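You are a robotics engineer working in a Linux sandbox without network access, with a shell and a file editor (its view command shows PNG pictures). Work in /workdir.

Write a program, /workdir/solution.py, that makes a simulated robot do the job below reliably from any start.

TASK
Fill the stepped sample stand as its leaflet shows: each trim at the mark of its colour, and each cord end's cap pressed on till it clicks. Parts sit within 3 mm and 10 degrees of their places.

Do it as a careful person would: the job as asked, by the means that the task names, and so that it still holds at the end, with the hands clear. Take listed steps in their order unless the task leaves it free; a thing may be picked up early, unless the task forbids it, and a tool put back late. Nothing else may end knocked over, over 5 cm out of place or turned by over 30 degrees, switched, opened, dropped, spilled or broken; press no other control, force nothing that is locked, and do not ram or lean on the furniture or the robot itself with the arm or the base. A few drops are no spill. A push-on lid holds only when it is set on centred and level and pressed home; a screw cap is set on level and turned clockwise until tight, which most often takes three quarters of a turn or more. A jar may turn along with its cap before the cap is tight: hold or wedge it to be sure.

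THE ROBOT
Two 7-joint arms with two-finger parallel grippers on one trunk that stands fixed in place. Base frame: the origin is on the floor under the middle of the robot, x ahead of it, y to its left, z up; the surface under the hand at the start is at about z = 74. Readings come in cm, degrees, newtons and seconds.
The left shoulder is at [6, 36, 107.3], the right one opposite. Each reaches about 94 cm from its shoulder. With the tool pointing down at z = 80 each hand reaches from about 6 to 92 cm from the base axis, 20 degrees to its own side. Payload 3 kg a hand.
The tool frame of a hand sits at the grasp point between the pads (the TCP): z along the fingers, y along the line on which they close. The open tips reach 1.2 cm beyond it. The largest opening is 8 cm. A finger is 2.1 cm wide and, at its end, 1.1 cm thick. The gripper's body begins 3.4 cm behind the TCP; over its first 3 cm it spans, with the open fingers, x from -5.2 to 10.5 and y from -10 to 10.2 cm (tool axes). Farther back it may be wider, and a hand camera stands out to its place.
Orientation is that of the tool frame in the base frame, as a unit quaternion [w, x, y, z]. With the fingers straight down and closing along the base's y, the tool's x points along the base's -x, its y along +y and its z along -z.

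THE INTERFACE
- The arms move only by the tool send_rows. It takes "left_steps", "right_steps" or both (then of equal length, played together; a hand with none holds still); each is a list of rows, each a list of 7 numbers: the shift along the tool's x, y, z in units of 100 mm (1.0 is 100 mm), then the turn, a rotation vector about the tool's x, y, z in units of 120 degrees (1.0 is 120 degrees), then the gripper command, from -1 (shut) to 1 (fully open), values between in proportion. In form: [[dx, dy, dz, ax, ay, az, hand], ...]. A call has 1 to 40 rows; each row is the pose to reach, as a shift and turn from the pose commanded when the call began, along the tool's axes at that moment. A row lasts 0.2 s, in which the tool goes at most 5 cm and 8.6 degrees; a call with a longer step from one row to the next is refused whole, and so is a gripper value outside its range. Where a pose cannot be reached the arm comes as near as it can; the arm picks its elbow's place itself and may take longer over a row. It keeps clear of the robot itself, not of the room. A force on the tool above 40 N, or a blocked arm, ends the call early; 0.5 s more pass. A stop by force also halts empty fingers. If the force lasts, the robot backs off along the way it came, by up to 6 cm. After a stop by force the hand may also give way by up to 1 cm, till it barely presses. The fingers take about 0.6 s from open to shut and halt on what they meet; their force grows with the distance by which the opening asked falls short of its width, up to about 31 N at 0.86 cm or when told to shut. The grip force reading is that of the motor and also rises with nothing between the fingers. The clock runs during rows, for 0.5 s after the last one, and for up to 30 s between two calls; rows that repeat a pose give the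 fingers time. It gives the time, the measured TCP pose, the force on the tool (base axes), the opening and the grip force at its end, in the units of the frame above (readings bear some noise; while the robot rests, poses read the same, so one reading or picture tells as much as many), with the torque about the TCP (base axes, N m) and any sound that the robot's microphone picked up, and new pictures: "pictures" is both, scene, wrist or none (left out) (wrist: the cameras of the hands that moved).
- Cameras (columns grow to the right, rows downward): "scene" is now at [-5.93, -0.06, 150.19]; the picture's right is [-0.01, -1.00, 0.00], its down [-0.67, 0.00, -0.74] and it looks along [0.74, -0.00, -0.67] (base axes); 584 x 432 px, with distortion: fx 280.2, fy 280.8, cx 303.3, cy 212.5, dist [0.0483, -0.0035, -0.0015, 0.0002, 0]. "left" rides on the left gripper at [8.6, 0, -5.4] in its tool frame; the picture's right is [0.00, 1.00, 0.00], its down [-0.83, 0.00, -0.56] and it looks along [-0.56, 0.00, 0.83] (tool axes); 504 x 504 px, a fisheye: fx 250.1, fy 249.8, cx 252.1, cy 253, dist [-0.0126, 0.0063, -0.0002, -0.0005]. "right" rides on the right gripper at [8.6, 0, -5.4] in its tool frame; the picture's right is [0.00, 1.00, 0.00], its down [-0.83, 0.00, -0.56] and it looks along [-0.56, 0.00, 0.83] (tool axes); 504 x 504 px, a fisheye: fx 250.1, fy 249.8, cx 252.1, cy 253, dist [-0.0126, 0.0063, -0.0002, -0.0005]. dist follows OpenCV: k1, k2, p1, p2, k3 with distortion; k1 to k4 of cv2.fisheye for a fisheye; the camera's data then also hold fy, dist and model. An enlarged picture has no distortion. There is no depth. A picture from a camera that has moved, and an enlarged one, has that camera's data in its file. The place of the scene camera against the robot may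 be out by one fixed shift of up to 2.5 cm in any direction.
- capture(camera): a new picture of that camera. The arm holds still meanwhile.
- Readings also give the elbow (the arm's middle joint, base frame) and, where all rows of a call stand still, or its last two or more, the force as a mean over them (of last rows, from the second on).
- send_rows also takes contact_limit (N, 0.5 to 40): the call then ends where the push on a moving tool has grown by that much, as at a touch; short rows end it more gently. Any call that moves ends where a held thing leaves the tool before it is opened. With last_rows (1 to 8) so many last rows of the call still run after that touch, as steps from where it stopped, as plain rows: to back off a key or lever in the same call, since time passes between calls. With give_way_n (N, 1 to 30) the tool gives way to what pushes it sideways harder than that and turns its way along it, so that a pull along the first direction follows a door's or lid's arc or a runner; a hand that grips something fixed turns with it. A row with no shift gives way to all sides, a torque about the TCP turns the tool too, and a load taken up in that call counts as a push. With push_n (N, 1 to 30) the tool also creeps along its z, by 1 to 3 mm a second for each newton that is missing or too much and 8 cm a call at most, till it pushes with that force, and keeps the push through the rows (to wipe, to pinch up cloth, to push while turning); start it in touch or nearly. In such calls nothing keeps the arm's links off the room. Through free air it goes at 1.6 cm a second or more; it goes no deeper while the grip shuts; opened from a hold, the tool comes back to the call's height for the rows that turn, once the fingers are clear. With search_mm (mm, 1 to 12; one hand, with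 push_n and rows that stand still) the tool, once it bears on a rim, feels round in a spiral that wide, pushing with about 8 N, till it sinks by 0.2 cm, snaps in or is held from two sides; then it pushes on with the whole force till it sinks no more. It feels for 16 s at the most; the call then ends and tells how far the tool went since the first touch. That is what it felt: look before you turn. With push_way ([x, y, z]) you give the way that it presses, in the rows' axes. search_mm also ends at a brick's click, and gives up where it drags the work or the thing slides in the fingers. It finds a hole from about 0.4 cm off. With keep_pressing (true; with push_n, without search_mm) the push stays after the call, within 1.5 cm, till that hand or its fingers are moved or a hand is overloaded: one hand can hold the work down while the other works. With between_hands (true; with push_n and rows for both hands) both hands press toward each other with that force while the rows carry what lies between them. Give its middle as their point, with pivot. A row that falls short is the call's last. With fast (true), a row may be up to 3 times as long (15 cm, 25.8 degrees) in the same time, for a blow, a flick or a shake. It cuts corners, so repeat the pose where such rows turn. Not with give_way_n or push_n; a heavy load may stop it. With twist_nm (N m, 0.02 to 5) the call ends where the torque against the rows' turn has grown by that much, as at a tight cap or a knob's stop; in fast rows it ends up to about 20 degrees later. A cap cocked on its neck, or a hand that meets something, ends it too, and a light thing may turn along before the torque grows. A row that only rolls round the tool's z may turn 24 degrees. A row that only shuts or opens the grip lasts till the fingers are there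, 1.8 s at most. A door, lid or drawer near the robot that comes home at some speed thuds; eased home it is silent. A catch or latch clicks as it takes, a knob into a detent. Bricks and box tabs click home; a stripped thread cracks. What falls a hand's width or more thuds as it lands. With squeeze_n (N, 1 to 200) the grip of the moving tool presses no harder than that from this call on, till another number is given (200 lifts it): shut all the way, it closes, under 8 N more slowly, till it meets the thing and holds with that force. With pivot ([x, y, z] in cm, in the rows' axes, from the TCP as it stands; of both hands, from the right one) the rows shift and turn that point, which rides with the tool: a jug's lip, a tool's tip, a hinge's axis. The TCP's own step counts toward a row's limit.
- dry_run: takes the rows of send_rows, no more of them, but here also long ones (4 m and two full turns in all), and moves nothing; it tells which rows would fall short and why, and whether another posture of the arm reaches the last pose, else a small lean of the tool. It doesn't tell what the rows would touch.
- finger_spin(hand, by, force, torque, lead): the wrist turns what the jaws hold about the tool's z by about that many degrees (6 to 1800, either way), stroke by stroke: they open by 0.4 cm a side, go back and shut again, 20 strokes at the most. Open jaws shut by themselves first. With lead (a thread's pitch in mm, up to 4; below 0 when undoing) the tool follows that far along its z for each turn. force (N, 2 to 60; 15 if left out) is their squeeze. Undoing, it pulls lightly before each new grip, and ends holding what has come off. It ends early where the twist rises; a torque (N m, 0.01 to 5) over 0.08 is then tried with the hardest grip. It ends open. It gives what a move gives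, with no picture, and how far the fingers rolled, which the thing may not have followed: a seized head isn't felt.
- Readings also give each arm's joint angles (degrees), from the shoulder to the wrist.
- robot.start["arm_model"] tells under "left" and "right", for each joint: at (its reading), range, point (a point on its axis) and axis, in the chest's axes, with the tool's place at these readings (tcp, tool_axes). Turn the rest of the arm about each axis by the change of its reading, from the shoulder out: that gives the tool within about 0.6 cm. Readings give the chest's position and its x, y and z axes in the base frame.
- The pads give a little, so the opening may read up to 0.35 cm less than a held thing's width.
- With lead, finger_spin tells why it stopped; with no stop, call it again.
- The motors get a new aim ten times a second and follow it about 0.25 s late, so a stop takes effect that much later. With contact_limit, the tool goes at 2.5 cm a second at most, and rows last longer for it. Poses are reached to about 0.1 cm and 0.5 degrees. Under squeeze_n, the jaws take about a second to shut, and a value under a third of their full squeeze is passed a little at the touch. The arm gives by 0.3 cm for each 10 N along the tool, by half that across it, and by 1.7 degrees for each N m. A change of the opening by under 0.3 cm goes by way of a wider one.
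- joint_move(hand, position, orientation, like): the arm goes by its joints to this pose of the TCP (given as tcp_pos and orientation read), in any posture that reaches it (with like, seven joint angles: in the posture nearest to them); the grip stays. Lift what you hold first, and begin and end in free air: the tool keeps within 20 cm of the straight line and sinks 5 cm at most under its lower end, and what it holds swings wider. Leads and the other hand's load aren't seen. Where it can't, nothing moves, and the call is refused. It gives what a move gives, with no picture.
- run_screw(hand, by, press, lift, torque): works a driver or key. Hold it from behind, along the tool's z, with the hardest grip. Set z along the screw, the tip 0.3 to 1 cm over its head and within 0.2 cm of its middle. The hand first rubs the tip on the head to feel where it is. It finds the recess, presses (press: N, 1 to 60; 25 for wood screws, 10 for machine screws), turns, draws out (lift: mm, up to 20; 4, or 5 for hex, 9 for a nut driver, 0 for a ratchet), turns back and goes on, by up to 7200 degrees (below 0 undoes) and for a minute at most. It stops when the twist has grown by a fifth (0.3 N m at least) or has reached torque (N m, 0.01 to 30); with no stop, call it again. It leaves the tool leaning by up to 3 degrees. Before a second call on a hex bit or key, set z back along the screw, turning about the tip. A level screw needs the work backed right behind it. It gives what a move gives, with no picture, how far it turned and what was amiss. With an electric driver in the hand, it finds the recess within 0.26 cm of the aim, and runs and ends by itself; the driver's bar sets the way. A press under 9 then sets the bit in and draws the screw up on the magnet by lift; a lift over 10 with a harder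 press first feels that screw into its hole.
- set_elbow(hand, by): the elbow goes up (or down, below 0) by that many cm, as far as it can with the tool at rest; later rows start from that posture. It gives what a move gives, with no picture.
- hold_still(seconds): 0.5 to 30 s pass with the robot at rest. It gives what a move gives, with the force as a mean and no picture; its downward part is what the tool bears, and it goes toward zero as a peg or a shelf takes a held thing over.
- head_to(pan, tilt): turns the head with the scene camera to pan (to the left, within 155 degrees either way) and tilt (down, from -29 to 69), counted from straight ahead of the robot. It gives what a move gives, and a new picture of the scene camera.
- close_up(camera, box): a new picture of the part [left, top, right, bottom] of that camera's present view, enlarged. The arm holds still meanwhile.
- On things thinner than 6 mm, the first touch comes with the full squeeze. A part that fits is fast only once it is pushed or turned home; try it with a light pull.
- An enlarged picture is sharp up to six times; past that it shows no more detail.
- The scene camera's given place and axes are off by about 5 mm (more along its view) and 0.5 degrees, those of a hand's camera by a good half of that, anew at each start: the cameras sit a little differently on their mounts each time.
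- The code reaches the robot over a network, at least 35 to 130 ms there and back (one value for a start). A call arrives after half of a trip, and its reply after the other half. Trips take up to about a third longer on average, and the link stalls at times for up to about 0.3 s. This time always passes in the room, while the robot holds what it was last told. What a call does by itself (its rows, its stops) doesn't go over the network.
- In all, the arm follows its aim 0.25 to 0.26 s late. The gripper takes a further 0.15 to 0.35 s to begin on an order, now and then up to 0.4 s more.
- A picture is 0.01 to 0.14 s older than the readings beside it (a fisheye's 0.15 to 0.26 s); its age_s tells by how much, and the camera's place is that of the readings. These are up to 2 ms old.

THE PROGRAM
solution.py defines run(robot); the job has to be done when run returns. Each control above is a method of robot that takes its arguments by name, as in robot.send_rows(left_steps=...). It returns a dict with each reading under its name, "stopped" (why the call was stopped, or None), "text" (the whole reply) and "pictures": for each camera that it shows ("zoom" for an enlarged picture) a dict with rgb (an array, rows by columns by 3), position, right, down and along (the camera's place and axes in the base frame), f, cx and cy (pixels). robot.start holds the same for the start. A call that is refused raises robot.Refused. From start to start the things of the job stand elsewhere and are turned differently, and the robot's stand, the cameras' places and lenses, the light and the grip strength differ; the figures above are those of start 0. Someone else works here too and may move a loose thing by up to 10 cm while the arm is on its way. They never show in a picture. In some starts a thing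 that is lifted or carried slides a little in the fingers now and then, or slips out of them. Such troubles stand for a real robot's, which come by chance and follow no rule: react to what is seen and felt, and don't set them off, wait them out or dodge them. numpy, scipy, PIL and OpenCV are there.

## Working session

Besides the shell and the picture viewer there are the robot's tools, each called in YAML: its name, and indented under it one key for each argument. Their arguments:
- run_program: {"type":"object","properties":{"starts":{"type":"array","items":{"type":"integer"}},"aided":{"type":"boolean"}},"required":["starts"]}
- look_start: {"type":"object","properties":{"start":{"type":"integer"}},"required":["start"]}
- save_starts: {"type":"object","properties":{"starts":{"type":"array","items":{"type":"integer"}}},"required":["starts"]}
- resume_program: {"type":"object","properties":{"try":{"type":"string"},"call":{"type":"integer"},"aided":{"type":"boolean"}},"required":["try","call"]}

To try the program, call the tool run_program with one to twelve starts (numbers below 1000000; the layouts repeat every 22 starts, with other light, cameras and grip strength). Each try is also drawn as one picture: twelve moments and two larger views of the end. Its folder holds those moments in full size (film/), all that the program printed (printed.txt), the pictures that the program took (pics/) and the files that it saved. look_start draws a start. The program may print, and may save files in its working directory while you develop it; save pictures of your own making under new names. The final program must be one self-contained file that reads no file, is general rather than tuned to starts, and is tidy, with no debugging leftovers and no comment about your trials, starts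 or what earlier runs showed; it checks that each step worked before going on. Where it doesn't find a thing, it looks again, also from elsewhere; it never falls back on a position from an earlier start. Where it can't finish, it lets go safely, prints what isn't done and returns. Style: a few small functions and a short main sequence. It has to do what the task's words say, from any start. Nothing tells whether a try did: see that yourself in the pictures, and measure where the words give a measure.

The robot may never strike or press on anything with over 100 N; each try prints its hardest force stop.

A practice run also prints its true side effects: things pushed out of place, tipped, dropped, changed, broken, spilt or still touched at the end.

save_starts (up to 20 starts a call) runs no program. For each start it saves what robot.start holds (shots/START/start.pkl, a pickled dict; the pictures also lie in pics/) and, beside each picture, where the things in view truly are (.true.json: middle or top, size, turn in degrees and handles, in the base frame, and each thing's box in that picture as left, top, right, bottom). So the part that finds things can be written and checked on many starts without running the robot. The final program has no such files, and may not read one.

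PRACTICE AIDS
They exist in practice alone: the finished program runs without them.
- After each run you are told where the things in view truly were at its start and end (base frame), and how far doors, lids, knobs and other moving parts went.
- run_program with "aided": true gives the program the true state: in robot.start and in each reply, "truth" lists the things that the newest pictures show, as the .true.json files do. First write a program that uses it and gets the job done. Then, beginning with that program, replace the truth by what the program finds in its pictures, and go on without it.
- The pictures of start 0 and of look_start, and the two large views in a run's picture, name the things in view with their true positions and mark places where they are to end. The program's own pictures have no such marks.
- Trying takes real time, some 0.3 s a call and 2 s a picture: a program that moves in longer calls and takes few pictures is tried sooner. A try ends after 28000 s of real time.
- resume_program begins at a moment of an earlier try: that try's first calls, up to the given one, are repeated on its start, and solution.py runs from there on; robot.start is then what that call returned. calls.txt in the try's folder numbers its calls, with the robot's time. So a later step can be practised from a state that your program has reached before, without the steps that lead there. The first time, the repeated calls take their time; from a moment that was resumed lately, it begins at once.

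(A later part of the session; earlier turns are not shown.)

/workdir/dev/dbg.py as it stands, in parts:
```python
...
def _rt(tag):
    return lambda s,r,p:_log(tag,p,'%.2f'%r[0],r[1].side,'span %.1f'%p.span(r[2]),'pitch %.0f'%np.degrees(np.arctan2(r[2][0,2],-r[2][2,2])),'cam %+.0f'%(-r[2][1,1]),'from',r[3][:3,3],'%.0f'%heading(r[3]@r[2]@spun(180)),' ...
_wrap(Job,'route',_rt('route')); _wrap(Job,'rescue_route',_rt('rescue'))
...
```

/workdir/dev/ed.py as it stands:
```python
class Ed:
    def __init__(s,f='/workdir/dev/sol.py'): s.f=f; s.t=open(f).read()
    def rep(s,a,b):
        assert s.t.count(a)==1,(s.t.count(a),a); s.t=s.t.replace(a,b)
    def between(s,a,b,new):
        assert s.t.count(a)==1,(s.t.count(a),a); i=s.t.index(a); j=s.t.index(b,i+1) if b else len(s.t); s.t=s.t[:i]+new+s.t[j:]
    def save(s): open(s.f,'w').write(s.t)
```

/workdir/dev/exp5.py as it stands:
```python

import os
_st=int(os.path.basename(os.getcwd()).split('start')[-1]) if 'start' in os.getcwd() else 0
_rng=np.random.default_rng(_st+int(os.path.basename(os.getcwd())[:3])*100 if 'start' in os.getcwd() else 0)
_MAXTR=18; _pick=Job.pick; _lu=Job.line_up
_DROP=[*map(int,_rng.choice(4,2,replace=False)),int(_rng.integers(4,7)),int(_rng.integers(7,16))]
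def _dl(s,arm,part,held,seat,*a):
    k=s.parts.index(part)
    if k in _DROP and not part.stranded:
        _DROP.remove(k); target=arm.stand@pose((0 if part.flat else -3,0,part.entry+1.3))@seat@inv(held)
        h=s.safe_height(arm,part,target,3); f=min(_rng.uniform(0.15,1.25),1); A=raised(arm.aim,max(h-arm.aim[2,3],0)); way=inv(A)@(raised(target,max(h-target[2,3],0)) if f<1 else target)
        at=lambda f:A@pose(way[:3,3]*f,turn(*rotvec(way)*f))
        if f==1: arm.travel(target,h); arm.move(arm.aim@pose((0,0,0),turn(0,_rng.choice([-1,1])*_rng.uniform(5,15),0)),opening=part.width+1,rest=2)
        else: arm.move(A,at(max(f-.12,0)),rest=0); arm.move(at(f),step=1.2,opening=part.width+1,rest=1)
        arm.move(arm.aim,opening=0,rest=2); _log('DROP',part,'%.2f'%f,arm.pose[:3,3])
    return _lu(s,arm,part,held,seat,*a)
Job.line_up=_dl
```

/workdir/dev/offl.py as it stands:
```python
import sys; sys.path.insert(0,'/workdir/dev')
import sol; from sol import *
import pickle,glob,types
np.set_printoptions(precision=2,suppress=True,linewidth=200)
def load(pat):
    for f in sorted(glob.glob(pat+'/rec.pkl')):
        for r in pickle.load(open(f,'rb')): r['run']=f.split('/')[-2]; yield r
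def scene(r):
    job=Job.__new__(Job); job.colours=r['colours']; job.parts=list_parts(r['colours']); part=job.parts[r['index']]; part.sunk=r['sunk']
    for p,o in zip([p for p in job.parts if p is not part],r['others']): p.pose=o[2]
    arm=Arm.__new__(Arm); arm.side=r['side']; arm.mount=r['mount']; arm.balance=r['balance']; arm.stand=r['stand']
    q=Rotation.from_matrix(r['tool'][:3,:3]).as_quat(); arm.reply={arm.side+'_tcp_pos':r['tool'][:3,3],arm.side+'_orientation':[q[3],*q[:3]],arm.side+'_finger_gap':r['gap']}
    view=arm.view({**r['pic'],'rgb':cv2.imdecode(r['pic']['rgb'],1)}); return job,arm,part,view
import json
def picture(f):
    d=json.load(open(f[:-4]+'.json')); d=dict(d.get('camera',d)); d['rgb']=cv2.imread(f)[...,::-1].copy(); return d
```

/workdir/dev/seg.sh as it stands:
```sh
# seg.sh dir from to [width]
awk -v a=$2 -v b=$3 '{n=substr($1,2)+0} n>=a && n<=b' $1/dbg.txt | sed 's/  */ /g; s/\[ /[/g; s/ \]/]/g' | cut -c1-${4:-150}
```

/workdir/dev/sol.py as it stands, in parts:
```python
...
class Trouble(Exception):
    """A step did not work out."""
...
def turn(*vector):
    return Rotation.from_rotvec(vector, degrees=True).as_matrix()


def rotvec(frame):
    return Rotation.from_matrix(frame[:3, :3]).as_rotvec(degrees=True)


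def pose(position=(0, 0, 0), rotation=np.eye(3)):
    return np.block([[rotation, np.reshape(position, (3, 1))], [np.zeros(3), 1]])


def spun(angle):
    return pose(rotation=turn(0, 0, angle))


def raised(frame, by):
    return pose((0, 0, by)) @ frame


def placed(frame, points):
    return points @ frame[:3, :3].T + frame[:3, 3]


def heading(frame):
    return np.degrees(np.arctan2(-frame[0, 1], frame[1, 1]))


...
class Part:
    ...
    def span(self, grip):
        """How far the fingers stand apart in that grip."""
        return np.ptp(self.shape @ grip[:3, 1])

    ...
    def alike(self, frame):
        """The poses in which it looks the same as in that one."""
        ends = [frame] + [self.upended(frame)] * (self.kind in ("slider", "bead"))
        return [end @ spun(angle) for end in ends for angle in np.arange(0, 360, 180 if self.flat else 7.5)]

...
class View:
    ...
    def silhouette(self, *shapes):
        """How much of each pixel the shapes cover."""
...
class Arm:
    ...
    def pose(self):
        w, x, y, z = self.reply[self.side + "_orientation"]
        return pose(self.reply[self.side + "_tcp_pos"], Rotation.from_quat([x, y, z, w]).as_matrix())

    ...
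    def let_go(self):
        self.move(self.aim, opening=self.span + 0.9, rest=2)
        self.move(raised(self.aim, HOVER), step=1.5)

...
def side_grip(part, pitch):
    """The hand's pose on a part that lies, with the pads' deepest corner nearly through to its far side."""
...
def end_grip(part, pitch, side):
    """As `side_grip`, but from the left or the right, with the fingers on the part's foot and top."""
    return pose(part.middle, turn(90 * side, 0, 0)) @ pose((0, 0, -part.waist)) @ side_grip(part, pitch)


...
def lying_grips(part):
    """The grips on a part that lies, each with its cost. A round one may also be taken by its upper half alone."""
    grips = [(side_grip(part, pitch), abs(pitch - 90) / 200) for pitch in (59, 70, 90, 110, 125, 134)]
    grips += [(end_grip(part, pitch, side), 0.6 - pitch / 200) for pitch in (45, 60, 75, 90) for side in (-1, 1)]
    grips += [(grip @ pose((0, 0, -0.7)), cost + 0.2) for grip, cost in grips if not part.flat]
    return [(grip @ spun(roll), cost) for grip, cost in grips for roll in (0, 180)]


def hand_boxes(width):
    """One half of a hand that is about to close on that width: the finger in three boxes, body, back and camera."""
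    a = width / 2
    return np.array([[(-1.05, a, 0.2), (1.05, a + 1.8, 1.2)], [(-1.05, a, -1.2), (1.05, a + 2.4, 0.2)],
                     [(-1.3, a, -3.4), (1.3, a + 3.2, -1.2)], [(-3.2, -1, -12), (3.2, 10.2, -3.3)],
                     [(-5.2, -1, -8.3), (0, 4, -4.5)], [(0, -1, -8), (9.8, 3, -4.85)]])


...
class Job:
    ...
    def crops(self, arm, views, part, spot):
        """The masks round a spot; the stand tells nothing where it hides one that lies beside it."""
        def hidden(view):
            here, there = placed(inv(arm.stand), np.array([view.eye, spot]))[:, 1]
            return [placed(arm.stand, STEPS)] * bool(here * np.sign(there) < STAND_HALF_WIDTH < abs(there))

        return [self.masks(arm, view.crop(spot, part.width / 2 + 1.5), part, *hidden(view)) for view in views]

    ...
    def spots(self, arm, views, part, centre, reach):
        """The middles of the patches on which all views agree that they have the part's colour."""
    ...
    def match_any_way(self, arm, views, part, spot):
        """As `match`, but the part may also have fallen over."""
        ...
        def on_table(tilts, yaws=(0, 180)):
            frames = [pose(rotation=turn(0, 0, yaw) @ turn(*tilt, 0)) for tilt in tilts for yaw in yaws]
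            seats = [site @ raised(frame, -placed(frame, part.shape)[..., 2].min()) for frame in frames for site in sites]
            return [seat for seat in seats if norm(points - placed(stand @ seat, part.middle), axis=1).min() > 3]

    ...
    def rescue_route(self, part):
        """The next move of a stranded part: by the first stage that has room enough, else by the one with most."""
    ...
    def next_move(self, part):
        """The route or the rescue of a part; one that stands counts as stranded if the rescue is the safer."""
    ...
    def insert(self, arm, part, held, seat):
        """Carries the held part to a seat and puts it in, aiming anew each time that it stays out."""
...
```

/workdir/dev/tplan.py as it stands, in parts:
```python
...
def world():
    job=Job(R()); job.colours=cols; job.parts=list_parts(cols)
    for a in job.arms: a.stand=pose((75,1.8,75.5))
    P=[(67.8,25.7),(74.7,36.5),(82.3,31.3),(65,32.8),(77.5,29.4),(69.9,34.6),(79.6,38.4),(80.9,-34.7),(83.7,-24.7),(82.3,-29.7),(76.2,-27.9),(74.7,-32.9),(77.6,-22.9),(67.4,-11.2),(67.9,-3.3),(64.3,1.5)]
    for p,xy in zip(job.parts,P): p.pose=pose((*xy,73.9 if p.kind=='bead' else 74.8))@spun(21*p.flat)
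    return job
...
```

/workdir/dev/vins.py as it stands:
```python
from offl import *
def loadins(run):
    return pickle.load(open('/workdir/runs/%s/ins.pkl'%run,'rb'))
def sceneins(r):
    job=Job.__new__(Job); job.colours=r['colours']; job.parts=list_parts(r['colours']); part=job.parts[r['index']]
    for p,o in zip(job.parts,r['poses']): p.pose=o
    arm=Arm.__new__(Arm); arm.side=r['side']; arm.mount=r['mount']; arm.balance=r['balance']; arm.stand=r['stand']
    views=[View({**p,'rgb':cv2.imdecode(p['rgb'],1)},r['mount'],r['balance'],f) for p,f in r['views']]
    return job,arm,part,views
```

View /tmp/v.png

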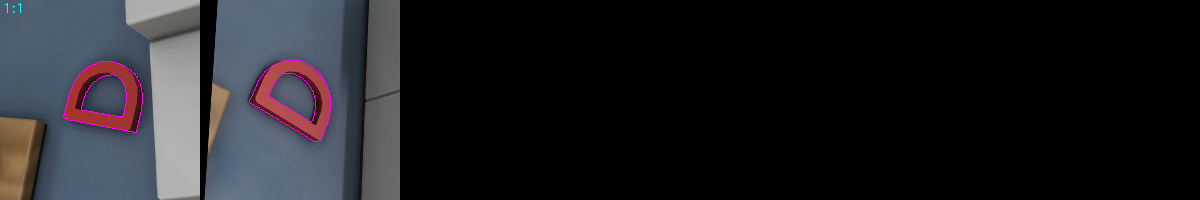

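```bash
cd /workdir && cat > dev/tgap.py <<'EOF'
import os; os.environ['OMP_NUM_THREADS']='1'
from tplan import *
from multiprocessing import Pool
def make(seed):
    rng=np.random.default_rng(seed); job=world(); k=rng.choice([0,1,2,3,4,5,6,7,8,10,11,13]); p=job.parts[k]; S=job.arms[0].stand
    for j in range(k):
        q=job.parts[j]
        if q.kind!=p.kind or rng.random()<.5: q.pose=S@q.home; q.done=q.on_stand=True
    p.upset=p.stranded=True; side=1 if p.flat else -1
    F=pose((0,0,0),turn(0,0,rng.uniform(0,360))@turn(0,90,0))@pose(-p.middle); P=placed(F,p.shape)
    x=rng.uniform(1,14) if p.flat else rng.uniform(0,8); d=rng.uniform(0,3.5)
    p.pose=S@pose((x,side*(14.9+d-(P[...,1]*side).min()),-1.6-P[...,2].min()))@F
    return job,p,x,d
def one(seed):
    job,p,x,d=make(seed); r=job.rescue_route(p); return p.kind,r[0],x,d,seed
if __name__=='__main__':
    t=time.time(); R=Pool(2).map(one,range(int(sys.argv[1])),1)
    for flat in(1,0):
        L=[r for r in R if (r[0] in('D-ring','slider'))==flat]; print('flat',flat,len(L),'ok',sum(r[1]>-.1 for r in L),'bad',['%s %.1f x%.0f d%.1f'%r[:4] for r in L if r[1]<=-.1])
    print(time.time()-t)
EOF
python3 dev/tgap.py 60; cat > /tmp/e.py <<'EOF'
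import sys; sys.path.insert(0,'/workdir/dev')
from ed import Ed
e=Ed()
e.between('def lying_grips(part):','def hand_boxes(','''def lying_grips(part):
    """The grips on a part that lies, each with its cost. A flat one may also be taken askew, as it comes round when
    the fingers close, and a round one by its upper half alone."""
    grips = [(side_grip(part, pitch), abs(pitch - 90) / 200) for pitch in (59, 70, 90, 110, 125, 134)]
    grips += [(end_grip(part, pitch, side), 0.6 - pitch / 200) for pitch in (45, 60, 75, 90) for side in (-1, 1)]
    skews = [pose(part.middle, turn(angle, 0, 0)) @ pose(-part.middle) for angle in (-30, -15, 15, 30)]
    grips += ([(skew @ grip, cost + norm(rotvec(skew)) / 100) for grip, cost in grips for skew in skews] if part.flat
              else [(grip @ pose((0, 0, -0.7)), cost + 0.2) for grip, cost in grips])
    return [(grip @ spun(roll), cost) for grip, cost in grips for roll in (0, 180)]


''')
e.rep("on_table([(0, 90)] if part.flat else [(0, 90), (0, 105)], [180])","on_table([(0, 90), (0, 108)], [180])")
e.save()
EOF
python3 /tmp/e.py; python3 dev/tgap.py 60
```

```text
flat 1 30 ok 16 bad ['slider -0.6 x13 d1.1', 'D-ring -0.4 x1 d0.5', 'D-ring -4.6 x12 d2.2', 'slider -2.9 x9 d0.1', 'D-ring -6.0 x14 d1.5', 'D-ring -2.4 x3 d0.4', 'slider -5.4 x10 d0.1', 'D-ring -8.7 x13 d0.3', 'D-ring -8.9 x13 d0.1', 'D-ring -4.1 x10 d0.3', 'slider -6.0 x13 d0.3', 'slider -5.4 x14 d2.5', 'D-ring -8.6 x12 d1.2', 'slider -7.8 x12 d0.5']
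flat 0 30 ok 29 bad ['bell -0.8 x8 d0.6']
143.83452010154724
flat 1 30 ok 27 bad ['D-ring -6.2 x13 d0.3', 'D-ring -6.2 x13 d0.1', 'slider -6.0 x13 d0.3']
flat 0 30 ok 29 bad ['bell -0.8 x8 d0.6']
217.1535656452179
```

```bash
cd /workdir && cat > /tmp/e.py <<'EOF'
import sys; sys.path.insert(0,'/workdir/dev')
from ed import Ed
e=Ed()
e.rep('''        if abs(arm.gap - arm.span) > 0.35:
            arm.let_go()
            raise Trouble("the fingers did not get round it")
''','''        if not (0.55 * arm.span if part.stranded and part.flat else arm.span - 0.35) < arm.gap < arm.span + 0.35:
            arm.let_go()
            raise Trouble("the fingers did not get round it")
        arm.span = min(arm.span, arm.gap + 0.15)
''')
e.save()
EOF
python3 /tmp/e.py; cat > /tmp/t.py <<'EOF'
import sys; sys.path.insert(0,'/workdir/dev')
from tplan import *
def case(k,c,R):
    job=world(); p=job.parts[k]; F=pose(c,R)@pose(-p.middle); p.pose=raised(F,73.9-placed(F,p.shape)[...,2].min()); p.upset=True; p.stranded=max(o[2,2] for o in p.alike(p.pose))<.87
    t=time.time(); r=job.next_move(p); H=r[3]@r[2]
    print(p,'%.2f'%r[0],r[1].side,'span %.1f'%p.span(r[2]),'z',H[:3,2],'hd %.0f'%heading(H@spun(180)),'to',r[4][:3,3],'%.1f'%r[4][2,2],'hd %.0f'%heading(r[4]@r[2]@spun(180)),p.stranded,'%.1fs'%(time.time()-t))
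for k in (0,2,3):
  for roll in(180,169,-169): case(k,(65,12,75),turn(roll,0,0))
case(1,(85,20.4,74.2),turn(0,0,-18)@turn(0,90,0))
EOF
python3 /tmp/t.py
```

```text
black D-ring 0.76 left span 3.0 z [ 0.72 -0.   -0.69] hd 0 to [-10.     6.    -0.57] -0.3 hd 0 True 8.4s
black D-ring 0.22 left span 3.2 z [ 0.72  0.05 -0.69] hd 0 to [-13.    -6.    -0.57] -0.3 hd -14 True 8.6s
black D-ring 0.22 left span 3.2 z [ 0.72 -0.05 -0.69] hd 0 to [-13.    -6.    -0.57] -0.3 hd 14 True 8.1s
blue D-ring 0.76 left span 4.2 z [ 0.72 -0.   -0.69] hd 0 to [-10.     8.    -0.42] -0.3 hd 0 True 9.0s
blue D-ring 0.61 left span 4.4 z [ 0.72  0.05 -0.69] hd 0 to [-10.     8.    -0.42] -0.3 hd -14 True 8.7s
blue D-ring 0.61 left span 4.4 z [ 0.72 -0.05 -0.69] hd 0 to [-10.     8.    -0.42] -0.3 hd 14 True 9.2s
green D-ring 0.81 left span 5.0 z [ 0.82 -0.   -0.57] hd 0 to [-7.   12.   -0.31] -0.3 hd 0 True 9.5s
green D-ring 0.61 left span 5.0 z [ 0.72 -0.13 -0.68] hd 0 to [-10.     8.    -0.31] -0.3 hd 0 True 8.6s
green D-ring 0.61 left span 5.2 z [ 0.72 -0.05 -0.69] hd 0 to [-10.     8.    -0.31] -0.3 hd 14 True 9.8s
red D-ring 0.19 left span 3.5 z [ 0.1  -0.49 -0.87] hd -78 to [-10.     6.    -1.35] 0.0 hd 120 True 9.7s
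```

```bash
cd /workdir && cp dev/sol.py dev/sol_v5.py; cat dev/sol.py dev/dbg.py dev/exp5.py > solution.py; python3 -c "import ast;ast.parse(open('solution.py').read())"; cat > dev/rs2.sh <<'EOF'
# compact recovery story
for d in "$@"; do echo "== $d"; grep -h "DROP\| noted.*FALLEN\|^#[0-9]* rescue\|shift TROUBLE\|Traceback\|end t" $d/dbg.txt | grep -v "shift TROUBLE it slipped" | sed 's/  */ /g; s/\[ /[/g; s/ \]/]/g; s/ | true.*//; s/ from .* to / to /; s/ cam ..//; s/ t [0-9.]*$//; s/shift TROUBLE/!!/' | grep -v " noted" | cut -c1-${W:-100}; done
EOF
```

```text
(no output)
```

run_program:
  starts: [2,3,4,5,6,7,8,9]
  aided: true

```text
start 2: the program ran to its end; ended at 937 s after 659 calls; force stops 0; side effects: none; picture: runs/028_start2/film.png
truly, at the start (base frame, cm): d-ring middle [60.3, 24.5, 76.2], turned -87.0 degrees; d-ring middle [70.3, 32.6, 76.3], turned -87.0 degrees; d-ring middle [75.8, 25.3, 76.4], turned -87.0 degrees; d-ring middle [59.9, 32.1, 76.6], turned -87.0 degrees; strap slider middle [70.6, 25.0, 76.3], turned -87.0 degrees; strap slider middle [65.1, 32.4, 76.3], turned -87.0 degrees; strap slider middle [75.5, 32.9, 76.3], turned -87.0 degrees; cord end bell middle [71.2, -30.5, 76.2], turned -108.0 degrees; cord end bell middle [74.4, -20.6, 76.2], turned -108.0 degrees; cord end bell middle [72.8, -25.6, 76.2], turned -108.0 degrees; cord bead middle [62.2, -4.5, 75.1], turned -110.0 degrees; cord bead middle [65.4, 14.0, 75.1], turned -68.0 degrees; cord bead middle [65.0, 7.1, 75.1], turned -126.0 degrees; cord end cap middle [66.7, -23.6, 75.8], turned -108.0 degrees; cord end cap middle [65.1, -28.6, 75.8], turned -108.0 degrees; cord end cap middle [68.3, -18.7, 75.8], turned -108.0 degrees
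truly, at the end (base frame, cm): d-ring middle [88.2, 12.7, 80.1], turned -90.0 degrees; d-ring middle [88.2, 6.3, 80.2], turned -90.0 degrees; d-ring middle [88.3, -0.6, 80.3], turned -90.0 degrees; d-ring middle [88.3, -8.2, 80.5], turned -89.0 degrees; strap slider middle [82.7, 10.8, 78.6], turned -89.0 degrees; strap slider middle [82.7, 2.3, 78.6], turned -89.0 degrees; strap slider middle [82.9, -6.6, 78.6], turned -89.0 degrees; cord end bell middle [76.8, 13.9, 76.9], turned -92.0 degrees; cord end bell middle [76.8, 9.0, 76.9], turned -71.0 degrees; cord end bell middle [76.9, 4.3, 76.9], turned -106.0 degrees; cord bead middle [76.9, -1.0, 76.7], turned -94.0 degrees; cord bead middle [76.9, -5.7, 76.7], turned -46.0 degrees; cord bead middle [77.0, -10.6, 76.7], turned -129.0 degrees; cord end cap middle [76.8, 13.9, 78.6], turned -108.0 degrees; cord end cap middle [76.8, 9.0, 78.6], turned -109.0 degrees; cord end cap middle [76.9, 4.3, 78.6], turned -107.0 degrees
red D-ring: it slipped out
blue D-ring: it slipped out
orange slider: it slipped out
purple bead: it slipped out
orange bead: it is no longer where it was

start 3: the program ran to its end; ended at 2143 s after 1469 calls; force stops 0; side effects: sample cap red on the floor; picture: runs/028_start3/film.png
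truly, at the start (base frame, cm): d-ring middle [69.3, 34.7, 76.2], turned -120.0 degrees; d-ring middle [82.1, 36.0, 76.3], turned -120.0 degrees; d-ring middle [82.7, 26.9, 76.4], turned -120.0 degrees; d-ring middle [73.1, 41.3, 76.6], turned -120.0 degrees; strap slider middle [78.2, 29.5, 76.3], turned -120.0 degrees; strap slider middle [77.6, 38.7, 76.3], turned -120.0 degrees; strap slider middle [86.6, 33.4, 76.3], turned -120.0 degrees; cord end bell middle [82.2, -36.1, 76.2], turned -113.0 degrees; cord end bell middle [86.3, -26.5, 76.2], turned -113.0 degrees; cord end bell middle [84.3, -31.3, 76.2], turned -113.0 degrees; cord bead middle [65.4, -5.3, 75.1], turned -78.0 degrees; cord bead middle [67.3, 15.7, 75.1], turned -115.0 degrees; cord bead middle [66.1, -0.7, 75.1], turned -65.0 degrees; cord end cap middle [78.4, -28.8, 75.8], turned -113.0 degrees; cord end cap middle [76.3, -33.6, 75.8], turned -113.0 degrees; cord end cap middle [80.4, -24.0, 75.8], turned -113.0 degrees
truly, at the end (base frame, cm): d-ring middle [88.7, 12.8, 80.1], turned -91.0 degrees; d-ring middle [88.7, 6.4, 80.2], turned -90.0 degrees; d-ring middle [88.7, -0.6, 80.3], turned -90.0 degrees; d-ring middle [88.7, -8.2, 80.5], turned -90.0 degrees; strap slider middle [78.3, 1.9, 76.7], turned 91.0 degrees; strap slider middle [83.2, 2.4, 78.6], turned -90.0 degrees; strap slider middle [83.2, -6.6, 78.6], turned -90.0 degrees; cord end bell middle [77.3, 14.0, 76.9], turned -98.0 degrees; cord end bell middle [77.3, 9.2, 76.9], turned -75.0 degrees; cord end bell middle [77.3, 4.5, 77.0], turned -131.0 degrees; cord bead middle [77.3, -0.8, 76.8], turned -63.0 degrees; cord bead middle [77.3, -5.7, 76.7], turned -90.0 degrees; cord bead middle [77.3, -10.5, 76.7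], turned -69.0 degrees; cord end cap middle [77.3, 9.2, 78.6], turned -115.0 degrees; cord end cap middle [77.3, 4.6, 78.7], turned -117.0 degrees; trim board middle [77.9, 34.1, 74.8], turned -120.0 degrees
black D-ring: it slipped out
green D-ring: it slipped out
purple slider: stopped in row 7 (left hand): the held thing left the tool; the commanded pose is now the measured one
orange slider: it slipped out
orange slider: the fingers did not get round it
orange slider: the fingers did not get round it
orange slider: the fingers did not get round it
orange slider: the fingers did not get round it
orange slider: the fingers did not get round it
orange slider: no hand can get at it
red cap: it slipped out
red cap: it is not to be seen
yellow cap: it is no longer where it was
red cap: it is not to be seen
orange slider: no hand can get at it
orange slider: the fingers did not get round it
orange slider: no hand can get at it
orange slider: no hand can get at it
Not in place: orange slider, red cap

start 4: the program ran to its end; ended at 971 s after 704 calls; force stops 0; side effects: none; picture: runs/028_start4/film.png
truly, at the start (base frame, cm): d-ring middle [64.7, 32.8, 76.2], turned -120.0 degrees; d-ring middle [77.5, 34.2, 76.3], turned -120.0 degrees; d-ring middle [78.2, 25.0, 76.4], turned -120.0 degrees; d-ring middle [68.5, 39.4, 76.6], turned -120.0 degrees; strap slider middle [73.7, 27.6, 76.3], turned -120.0 degrees; strap slider middle [73.0, 36.8, 76.3], turned -120.0 degrees; strap slider middle [82.0, 31.6, 76.3], turned -120.0 degrees; cord end bell middle [77.0, -27.8, 76.2], turned -89.0 degrees; cord end bell middle [76.8, -17.4, 76.2], turned -89.0 degrees; cord end bell middle [76.9, -22.6, 76.2], turned -89.0 degrees; cord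 bead middle [70.5, -10.3, 75.1], turned -116.0 degrees; cord bead middle [69.7, 12.5, 75.1], turned -98.0 degrees; cord bead middle [69.2, -4.5, 75.1], turned -65.0 degrees; cord end cap middle [70.5, -22.7, 75.8], turned -89.0 degrees; cord end cap middle [70.6, -27.9, 75.8], turned -89.0 degrees; cord end cap middle [70.4, -17.5, 75.8], turned -89.0 degrees
truly, at the end (base frame, cm): d-ring middle [88.7, 12.8, 80.1], turned -90.0 degrees; d-ring middle [88.7, 6.3, 80.2], turned -90.0 degrees; d-ring middle [88.7, -0.7, 80.3], turned -91.0 degrees; d-ring middle [88.7, -8.3, 80.5], turned -90.0 degrees; strap slider middle [83.2, 10.8, 78.6], turned -90.0 degrees; strap slider middle [83.2, 2.4, 78.6], turned -90.0 degrees; strap slider middle [83.2, -6.6, 78.6], turned -90.0 degrees; cord end bell middle [77.3, 14.0, 76.9], turned -61.0 degrees; cord end bell middle [77.3, 9.1, 76.9], turned -90.0 degrees; cord end bell middle [77.3, 4.4, 76.9], turned -105.0 degrees; cord bead middle [77.3, -0.8, 76.7], turned -93.0 degrees; cord bead middle [77.3, -5.7, 76.7], turned -108.0 degrees; cord bead middle [77.3, -10.5, 76.7], turned -66.0 degrees; cord end cap middle [77.3, 14.0, 78.6], turned -83.0 degrees; cord end cap middle [77.3, 9.1, 78.6], turned -90.0 degrees; cord end cap middle [77.3, 4.4, 78.6], turned -90.0 degrees
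green D-ring: it slipped out
red D-ring: it slipped out
yellow slider: it slipped out
blue cap: it slipped out

start 5: the program ran to its end; ended at 4823 s after 2523 calls; force stops 0; side effects: none; picture: runs/028_start5/film.png
truly, at the start (base frame, cm): d-ring middle [69.6, 28.2, 76.2], turned -107.0 degrees; d-ring middle [81.7, 32.5, 76.3], turned -107.0 degrees; d-ring middle [84.5, 23.8, 76.4], turned -107.0 degrees; d-ring middle [71.7, 35.5, 76.6], turned -107.0 degrees; strap slider middle [79.6, 25.3, 76.3], turned -107.0 degrees; strap slider middle [76.7, 34.0, 76.3], turned -107.0 degrees; strap slider middle [86.7, 31.1, 76.3], turned -107.0 degrees; cord end bell middle [71.6, -27.8, 76.2], turned -77.0 degrees; cord end bell middle [69.3, -17.7, 76.2], turned -77.0 degrees; cord end bell middle [70.4, -22.7, 76.2], turned -77.0 degrees; cord bead middle [70.6, -6.4, 75.1], turned -76.0 degrees; cord bead middle [70.3, 15.0, 75.1], turned -64.0 degrees; cord bead middle [69.5, 3.4, 75.1], turned -53.0 degrees; cord end cap middle [64.2, -24.2, 75.8], turned -77.0 degrees; cord end cap middle [65.4, -29.2, 75.8], turned -77.0 degrees; cord end cap middle [63.0, -19.1, 75.8], turned -77.0 degrees
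truly, at the end (base frame, cm): d-ring middle [64.9, 1.8, 75.5], turned 90.0 degrees; d-ring middle [88.7, 6.5, 80.2], turned -89.0 degrees; d-ring middle [88.7, -0.5, 80.3], turned -90.0 degrees; d-ring middle [88.7, -8.1, 80.5], turned -90.0 degrees; strap slider middle [83.2, 10.9, 78.6], turned -90.0 degrees; strap slider middle [83.2, 2.5, 78.6], turned -90.0 degrees; strap slider middle [83.2, -6.6, 78.6], turned -90.0 degrees; cord end bell middle [77.3, 14.0, 76.9], turned -41.0 degrees; cord end bell middle [77.3, 9.2, 76.9], turned -62.0 degrees; cord end bell middle [77.3, 4.4, 76.9], turned -170.0 degrees; cord bead middle [77.3, -0.7, 76.7], turned -53.0 degrees; cord bead middle [77.3, -5.6, 76.7], turned -72.0 degrees; cord bead middle [77.4, -10.3, 76.7], turned -46.0 degrees; cord end cap middle [77.3, 14.0, 78.6], turned -68.0 degrees; cord end cap middle [77.3, 9.2, 78.6], turned -77.0 degrees; cord end cap middle [77.3, 4.4, 78.6], turned -78.0 degrees
black D-ring: it slipped out
red D-ring: it slipped out
black D-ring: it is no longer where it was
orange slider: it slipped out
orange slider: it is no longer where it was
yellow bell: it slipped out
yellow bell: the fingers did not get round it
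black D-ring: it is not to be seen
Not in place: black D-ring

start 6: the program ran to its end; ended at 3362 s after 2035 calls; force stops 0; side effects: none; picture: runs/028_start6/film.png
truly, at the start (base frame, cm): d-ring middle [68.6, 23.6, 76.2], turned -55.0 degrees; d-ring middle [72.9, 35.8, 76.3], turned -55.0 degrees; d-ring middle [81.5, 32.5, 76.4], turned -55.0 degrees; d-ring middle [64.3, 29.8, 76.6], turned -55.0 degrees; strap slider middle [77.2, 29.5, 76.3], turned -55.0 degrees; strap slider middle [68.6, 32.8, 76.3], turned -55.0 degrees; strap slider middle [77.1, 38.7, 76.3], turned -55.0 degrees; cord end bell middle [82.8, -31.0, 76.2], turned -121.0 degrees; cord end bell middle [88.2, -22.1, 76.2], turned -121.0 degrees; cord end bell middle [85.5, -26.6, 76.2], turned -121.0 degrees; cord bead middle [61.5, 1.4, 75.1], turned -125.0 degrees; cord bead middle [68.1, 15.1, 75.1], turned -61.0 degrees; cord bead middle [69.4, -7.5, 75.1], turned -109.0 degrees; cord end cap middle [80.0, -23.3, 75.8], turned -121.0 degrees; cord end cap middle [77.3, -27.8, 75.8], turned -121.0 degrees; cord end cap middle [82.7, -18.8, 75.8], turned -121.0 degrees
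truly, at the end (base frame, cm): d-ring middle [87.6, 14.0, 79.5], turned -91.0 degrees; d-ring middle [92.8, -13.1, 74.2], turned -75.0 degrees; d-ring middle [88.7, -8.3, 80.5], turned -90.0 degrees; strap slider middle [83.2, 10.8, 78.6], turned -90.0 degrees; strap slider middle [83.2, 2.3, 78.6], turned -90.0 degrees; strap slider middle [83.2, -6.6, 78.6], turned -90.0 degrees; cord end bell middle [77.3, 4.3, 76.9], turned -122.0 degrees; cord bead middle [77.3, -0.9, 76.7], turned -111.0 degrees; cord bead middle [77.3, -5.7, 76.7], turned -46.0 degrees; cord bead middle [77.2, -10.5, 76.7], turned -93.0 degrees; cord end cap middle [77.3, 14.0, 78.6], turned -121.0 degrees; cord end cap middle [77.3, 9.1, 78.6], turned -122.0 degrees; cord end cap middle [77.3, 4.3, 78.6], turned -121.0 degrees; trim board middle [73.0, 31.1, 74.8], turned -56.0 degrees; cord end board middle [82.7, -24.9, 74.7], turned -121.0 degrees
black D-ring: it slipped out
black D-ring: it is not to be seen
blue D-ring: it slipped out
blue D-ring: it is no longer where it was
blue D-ring: the fingers did not get round it
blue D-ring: stopped in row 9 (left hand): the held thing left the tool; the commanded pose is now the measured one
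blue D-ring: no hand can get at it
blue D-ring: no hand can get at it
orange slider: stopped in row 9 (left hand): the held thing left the tool; the commanded pose is now the measured one
yellow slider: it slipped out
blue cap: it slipped out
black D-ring: out of reach
black D-ring: no hand can get at it
black D-ring: it is not to be seen
blue D-ring: no hand can get at it
blue D-ring: no hand can get at it
blue D-ring: no hand can get at it
blue D-ring: no hand can get at it
Not in place: black D-ring, blue D-ring

start 7: the program ran to its end; ended at 1571 s after 1012 calls; force stops 0; side effects: none; picture: runs/028_start7/film.png
truly, at the start (base frame, cm): d-ring middle [70.0, 23.6, 76.2], turned -73.0 degrees; d-ring middle [77.7, 33.9, 76.3], turned -73.0 degrees; d-ring middle [84.9, 28.1, 76.4], turned -73.0 degrees; d-ring middle [67.8, 30.9, 76.6], turned -73.0 degrees; strap slider middle [79.9, 26.6, 76.3], turned -73.0 degrees; strap slider middle [72.7, 32.4, 76.3], turned -73.0 degrees; strap slider middle [82.7, 35.4, 76.3], turned -73.0 degrees; cord end bell middle [85.0, -30.2, 76.2], turned -96.0 degrees; cord end bell middle [86.1, -19.8, 76.2], turned -96.0 degrees; cord end bell middle [85.5, -25.0, 76.2], turned -96.0 degrees; cord bead middle [67.7, -4.0, 75.1], turned -118.0 degrees; cord bead middle [68.6, 13.1, 75.1], turned -66.0 degrees; cord bead middle [70.5, 1.5, 75.1], turned -114.0 degrees; cord end cap middle [79.2, -24.3, 75.8], turned -96.0 degrees; cord end cap middle [78.6, -29.5, 75.8], turned -96.0 degrees; cord end cap middle [79.7, -19.1, 75.8], turned -96.0 degrees
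truly, at the end (base frame, cm): d-ring middle [88.5, 12.8, 80.1], turned -90.0 degrees; d-ring middle [88.5, 6.4, 80.2], turned -90.0 degrees; d-ring middle [88.5, -0.6, 80.3], turned -90.0 degrees; d-ring middle [88.5, -8.2, 80.5], turned -90.0 degrees; strap slider middle [83.0, 10.8, 78.6], turned -90.0 degrees; strap slider middle [83.0, 2.4, 78.6], turned -89.0 degrees; strap slider middle [83.1, -6.6, 78.6], turned 90.0 degrees; cord end bell middle [77.1, 14.0, 76.9], turned -88.0 degrees; cord end bell middle [77.1, 9.1, 76.9], turned -71.0 degrees; cord end bell middle [77.1, 4.4, 76.9], turned -73.0 degrees; cord bead middle [77.1, -0.8, 76.7], turned -104.0 degrees; cord bead middle [77.1, -5.6, 76.7], turned -52.0 degrees; cord bead middle [77.1, -10.4, 76.7], turned -98.0 degrees; cord end cap middle [77.1, 14.0, 78.6], turned -88.0 degrees; cord end cap middle [77.1, 9.1, 78.6], turned -99.0 degrees; cord end cap middle [77.1, 4.4, 78.6], turned -95.0 degrees
green D-ring: it slipped out
black D-ring: the fingers did not get round it
blue D-ring: it slipped out
blue D-ring: the fingers did not get round it
blue D-ring: it is no longer where it was
yellow slider: it slipped out
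blue cap: it slipped out

start 8: the program ran to its end; ended at 2192 s after 1462 calls; force stops 0; side effects: none; picture: runs/028_start8/film.png
truly, at the start (base frame, cm): d-ring middle [69.0, 25.3, 76.2], turned -80.0 degrees; d-ring middle [77.9, 34.6, 76.3], turned -80.0 degrees; d-ring middle [84.4, 28.1, 76.4], turned -80.0 degrees; d-ring middle [67.7, 32.8, 76.6], turned -80.0 degrees; strap slider middle [79.3, 27.2, 76.3], turned -80.0 degrees; strap slider middle [72.8, 33.7, 76.3], turned -80.0 degrees; strap slider middle [83.0, 35.6, 76.3], turned -80.0 degrees; cord end bell middle [85.7, -30.6, 76.2], turned -62.0 degrees; cord end bell middle [80.8, -21.5, 76.2], turned -62.0 degrees; cord end bell middle [83.3, -26.0, 76.2], turned -62.0 degrees; cord bead middle [63.0, -0.6, 75.1], turned -62.0 degrees; cord bead middle [71.3, 17.4, 75.1], turned -96.0 degrees; cord bead middle [69.7, -2.1, 75.1], turned -89.0 degrees; cord end cap middle [77.6, -29.0, 75.8], turned -62.0 degrees; cord end cap middle [80.0, -33.6, 75.8], turned -62.0 degrees; cord end cap middle [75.2, -24.5, 75.8], turned -62.0 degrees
truly, at the end (base frame, cm): d-ring middle [88.3, -8.0, 80.5], turned -90.0 degrees; strap slider middle [82.9, 11.1, 78.6], turned -90.0 degrees; strap slider middle [82.9, 2.7, 78.6], turned -90.0 degrees; strap slider middle [82.9, -6.3, 78.6], turned -90.0 degrees; cord end bell middle [76.9, 4.7, 76.9], turned -39.0 degrees; cord bead middle [77.0, -0.6, 76.7], turned -47.0 degrees; cord bead middle [76.9, -5.3, 76.7], turned -75.0 degrees; cord bead middle [76.9, -10.2, 76.7], turned -96.0 degrees; trim board middle [75.9, 30.3, 74.8], turned -80.0 degrees; cord end board middle [80.4, -27.6, 74.7], turned -62.0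 degrees
green D-ring: it slipped out
black D-ring: it slipped out
black D-ring: it is not to be seen
yellow slider: it slipped out
red cap: it slipped out
red cap: the fingers did not get round it
black D-ring: it is not to be seen
Not in place: black D-ring

start 9: the program ran to its end; ended at 1120 s after 751 calls; force stops 0; side effects: none; picture: runs/028_start9/film.png
truly, at the start (base frame, cm): d-ring middle [60.5, 28.2, 76.2], turned -99.0 degrees; d-ring middle [71.9, 34.1, 76.3], turned -99.0 degrees; d-ring middle [75.9, 25.8, 76.4], turned -99.0 degrees; d-ring middle [61.7, 35.7, 76.6], turned -99.0 degrees; strap slider middle [70.7, 26.6, 76.3], turned -99.0 degrees; strap slider middle [66.8, 34.9, 76.3], turned -99.0 degrees; strap slider middle [77.1, 33.3, 76.3], turned -99.0 degrees; cord end bell middle [83.9, -31.6, 76.2], turned -118.0 degrees; cord end bell middle [88.8, -22.4, 76.2], turned -118.0 degrees; cord end bell middle [86.4, -27.0, 76.2], turned -118.0 degrees; cord bead middle [66.2, -10.1, 75.1], turned -57.0 degrees; cord bead middle [65.5, 7.6, 75.1], turned -129.0 degrees; cord bead middle [65.0, 0.1, 75.1], turned -76.0 degrees; cord end cap middle [80.7, -24.0, 75.8], turned -118.0 degrees; cord end cap middle [78.3, -28.6, 75.8], turned -118.0 degrees; cord end cap middle [83.2, -19.4, 75.8], turned -118.0 degrees
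truly, at the end (base frame, cm): d-ring middle [88.6, 12.8, 80.1], turned -90.0 degrees; d-ring middle [88.6, 6.4, 80.2], turned -90.0 degrees; d-ring middle [88.7, -0.6, 80.3], turned -90.0 degrees; d-ring middle [88.7, -8.2, 80.5], turned -90.0 degrees; strap slider middle [83.2, 10.8, 78.6], turned -90.0 degrees; strap slider middle [83.2, 2.3, 78.6], turned -90.0 degrees; strap slider middle [83.2, -6.7, 78.6], turned 90.0 degrees; cord end bell middle [77.2, 14.0, 76.9], turned -110.0 degrees; cord end bell middle [77.2, 9.2, 76.9], turned -96.0 degrees; cord end bell middle [77.3, 4.4, 76.9], turned -118.0 degrees; cord bead middle [77.3, -0.9, 76.7], turned 129.0 degrees; cord bead middle [77.3, -5.7, 76.7], turned -138.0 degrees; cord bead middle [77.2, -10.5, 76.7], turned -76.0 degrees; cord end cap middle [77.2, 14.0, 78.6], turned -118.0 degrees; cord end cap middle [77.2, 9.2, 78.6], turned -118.0 degrees; cord end cap middle [77.3, 4.4, 78.6], turned -118.0 degrees
green D-ring: it slipped out
red D-ring: it slipped out
yellow slider: it slipped out
green bead: it slipped out
```

```bash
cd /workdir; for s in 5 6 8; do echo == $s; grep -h "black D-ring" runs/028_start$s/dbg.txt | grep "DROP\|anyway 3\|rescue\|route\|SETDOWN" | sed 's/  */ /g; s/\[ /[/g; s/ \]/]/g; s/black D-ring //; s/ az .* | true-fit/ |/; s/ yaw.*//; s/ from .* to / to /' | cut -c1-110 | head -17; grep NOTE runs/028_start$s/dbg.txt | cut -c1-250; done; ls -la runs/028*/ins.pkl | awk '{print $5}' | tr '\n' ' '
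```

```text
== 5
#52 route 0.96 left span 3.0 pitch 26 cam +1 to [13.7 11. 3.2] up 1.0 -0 t 82.7
#64 DROP 0.53 [79.89 20.12 83.03]
#84 anyway 3 0.73 [77.5 18.06 75.36] tilt 124 | [0.1 0.04 0.04] tilt 125
#189 anyway 3 0.76 [77.48 18.06 75.35] tilt 124 | [0.12 0.04 0.05] tilt 125
#283 rescue 0.84 left span 0.5 pitch 180 cam -0 to [-7. 8. 0.95] up -1.0 -180 t 435.6
#307 SETDOWN [68.05 9.91 75.24] tilt 180 | [0.05 0.09 0.06] tilt 178
#408 anyway 3 0.54 [67.91 10.58 75.61] tilt 63 | [0.09 -0.48 -0.31] tilt 170
#438 anyway 3 0.55 [67.92 10.59 75.6] tilt 64 | [0.08 -0.49 -0.3] tilt 170
#480 anyway 3 0.55 [67.91 10.57 75.65] tilt 63 | [0.09 -0.47 -0.35] tilt 170
#480 rescue 0.83 left span 0.5 pitch 0 cam +0 to [-7. 8. -1.6] up 1.0 0 t 834.2
#499 SETDOWN [67.97 9.84 74.45] tilt 0 | [0.03 0.76 1.05] tilt 125
#604 anyway 3 0.58 [68.03 10.73 75.39] tilt 128 | [0.07 -0.03 0.01] tilt 127
#604 rescue 0.90 left span 0.5 pitch 180 cam -0 to [-7. 8. 0.95] up -1.0 -180 t 1129.0
#623 SETDOWN [67.98 9.81 75.13] tilt 180 | [0.12 -0.11 0.17] tilt 178
#725 anyway 3 0.56 [68. 9.15 75.58] tilt 61 | [0.1 0.35 -0.28] tilt 170
#725 rescue 0.83 left span 0.5 pitch 0 cam +0 to [-7. 8. -1.6] up 1.0 -0 t 1445.8
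#740 SETDOWN [68. 9.75 76.02] tilt 0 | [-0. -0.05 -0.62] tilt 129
#2523 NOTE [('d-ring', [64.9, 1.8, 75.5], 90.0, 90), ('strap slider', [83.2, 10.9, 78.6], -90.0, 180)]
== 6
#77 route 0.92 left span 3.0 pitch 26 cam +1 to [13.7 11. 3.2] up 1.0 -0 t 120.7
#91 DROP 1.00 [89.01 12.75 83.19]
#415 anyway 3 0.38 [78.69 -54.91 80.11] tilt 46 | [10.01 46.61 0.39] tilt 0
#1258 anyway 3 0.58 [86.59 11.81 81.24] tilt 55 | [1.01 2.19 -1.74] tilt 67
#1258 rescue 0.68 left span 0.5 pitch 0 cam +0 to [-7. -10. -0.85] up 0.9 -0 t 1980.9
#1469 anyway 3 0.68 [87.24 14.28 79.12] tilt 67 | [0.36 -0.28 0.38] tilt 67
#1469 rescue -4.09 left span 0.5 pitch 0 cam +0 to [-7. 0. -1.6] up 1.0 0 t 2361.4
#1911 anyway 3 0.36 [78.67 -55.31 79.7] tilt 168 | [10.03 47.01 0.8] tilt 0
#2035 NOTE [('d-ring', [87.6, 14.0, 79.5], -91.0, 67), ('d-ring', [92.8, -13.1, 74.2], -75.0, 90)]
== 8
#131 route 0.96 left span 3.0 pitch 26 cam +1 to [13.7 11. 3.2] up 1.0 -0 t 203.9
#146 DROP 1.00 [89.12 12.76 83.25]
#212 anyway 3 0.43 [54.02 31.92 81.02] tilt 122 | [23.88 2.68 -4.72] tilt 0
#408 anyway 3 0.47 [53.21 34.71 81.1] tilt 15 | [31.19 -6.61 -4.7] tilt 0
#1462 NOTE []
3876505 16869148 4096188 18855787 15777821 12655174 4774921 6241490 
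```

```bash
cd /workdir && cat > dev/vrec.py <<'EOF'
# vrec.py run:n ... : the inspect views of the records at these call numbers
from vins import *
T=[]
for a in sys.argv[1:]:
    run,n=a.split(':'); r=[r for r in loadins(run) if r['n']==int(n)][0]; job,arm,part,views=sceneins(r); part.pose=None
    spot=(job.spots(arm,views,part,r['spot'],(4,4))+[r['spot']])[0]
    sc,F,sunk=job.match_any_way(arm,views,part,spot); row=[]
    for c,seen,care in job.crops(arm,views,part,spot):
        im=np.uint8(np.clip(c.rgb*1.3,0,255)); m=np.uint8(np.dstack([seen*255,seen*255,np.maximum(seen*255,(1-care)*150)])*np.where(care>0.5,1,.6)[...,None]).copy()
        cv2.drawContours(m,cv2.findContours(np.uint8(c.silhouette(placed(F,part.shape))>.5),cv2.RETR_LIST,cv2.CHAIN_APPROX_NONE)[0],-1,(255,0,255))
        row.append(cv2.resize(np.hstack([im,m]),(340,170)))
    T.append(np.hstack(row)); print(a,part,'spot',spot,'sc %.2f'%sc,placed(F,part.middle),'tilt %.0f'%np.degrees(np.arccos(F[2,2])),'true',r['truth']['centre'],r['truth']['tilt'])
cv2.imwrite('/tmp/v.png',np.vstack(T)[...,::-1])
EOF
rm -f /tmp/v.png; python3 dev/vrec.py 028_start5:84 028_start5:408 028_start5:604 028_start6:1258 028_start6:1469; sh dev/seg.sh runs/028_start8 146 175 130 | grep -v "noted" | head -14; sh dev/seg.sh runs/028_start5 307 408 130 | grep "black" | head
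```

```text
028_start5:84 black D-ring spot [77.6  18.55 75.16] sc 0.73 [77.5  18.05 75.35] tilt 124 true [77.6, 18.1, 75.4] 125
028_start5:408 black D-ring spot [67.76 10.2  74.85] sc 0.54 [67.92 10.58 75.6 ] tilt 64 true [68.0, 10.1, 75.3] 170
028_start5:604 black D-ring spot [68.03 10.65 75.76] sc 0.58 [68.03 10.71 75.39] tilt 129 true [68.1, 10.7, 75.4] 127
028_start6:1258 black D-ring spot [87.59 12.82 79.  ] sc 0.56 [86.71 11.69 81.  ] tilt 161 true [87.6, 14.0, 79.5] 67
028_start6:1469 black D-ring spot [87.74 12.95 78.62] sc 0.68 [87.24 14.28 79.12] tilt 67 true [87.6, 14.0, 79.5] 67
#146 grip 0.0 [89.12 12.76 83.25] F [0.1 0. 0.9] [8 83 30 25 -40 57 -154]
#146 DROP black D-ring 1.00 [89.12 12.76 83.25]
#148 shift TROUBLE it slipped out
#154 anyway 2 black D-ring 0.00 [83.68 3.48 80.] tilt 0 az 0 hd -83 | true-fit [5.02 9.22 0.1] tilt 0 yaw -90.0 sunk 0.0
#154 anyway 2 black D-ring 0.83 [88.67 12.66 80.] tilt 0 az 0 hd -2 | true-fit [0.03 0.04 0.1] tilt 0 yaw -90.0 sunk 0.0
#154 anyway 2 black D-ring 0.25 [73.7 22.14 73.53] tilt 38 az -32 hd -63 | true-fit [10.7 5.96 2.87] tilt 0 yaw -79.0 sunk 0.0
#166 survey black D-ring [83 9] 9 t 253.3
#172 anyway 2 black D-ring 0.26 [85.78 34.42 73.05] tilt 86 az -86 hd 74 | true-fit [-1.38 -6.32 3.35] tilt 0 yaw -79.0 sunk 0.0
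#172 anyway 2 black D-ring 0.21 [87.36 26.78 72.61] tilt 161 az -55 hd 6 | true-fit [-2.96 1.32 3.79] tilt 0 yaw -79.0 sunk 0.0
#172 survey black D-ring [86 31] 9 t 257.4
#307 SETDOWN black D-ring [68.05 9.91 75.24] tilt 180 az -7 hd -180 | true-fit [0.05 0.09 0.06] tilt 178 yaw -90.0
#318 anyway 2 black D-ring 0.30 [78.98 6.63 77.14] tilt 133 az 59 hd 20 | true-fit [9.72 -0.13 3.06] tilt 0 yaw -89.0 sunk 0.0
#318 anyway 2 black D-ring 0.67 [82.4 8.67 82.97] tilt 146 az 41 hd 7 | true-fit [6.3 -2.17 -2.77] tilt 0 yaw -89.0 sunk 0.0
#318 anyway 2 black D-ring 0.00 [73.99 6.95 75.2] tilt 0 az 0 hd -118 | true-fit [-5.99 3.15 0.1] tilt 170 yaw -90.0 sunk 0.0
#318 anyway 2 black D-ring 0.06 [55.95 23.35 80.8] tilt 75 az 63 hd -139 | true-fit [12.05 -13.25 -5.5] tilt 170 yaw -90.0 sunk 0.
#318 anyway 2 black D-ring 0.61 [68.1 10.04 74.11] tilt 67 az -91 hd 11 | true-fit [-0.1 0.06 1.19] tilt 170 yaw -90.0 sunk 0.0
#318 anyway 2 black D-ring 0.33 [56.22 19.3 82.82] tilt 161 az 178 hd -163 | true-fit [11.78 -9.2 -7.52] tilt 170 yaw -90.0 sunk 0
#318 anyway 2 black D-ring 0.21 [82.06 20.47 73.34] tilt 66 az -24 hd -90 | true-fit [6.64 -13.97 6.86] tilt 0 yaw -89.0 sunk 0.0
#318 anyway 2 black D-ring 0.25 [69.57 24.53 73.15] tilt 151 az 76 hd 72 | true-fit [-1.57 -14.43 2.15] tilt 170 yaw -90.0 sunk 0.
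#318 survey black D-ring [68 16] 9 t 507.8
```

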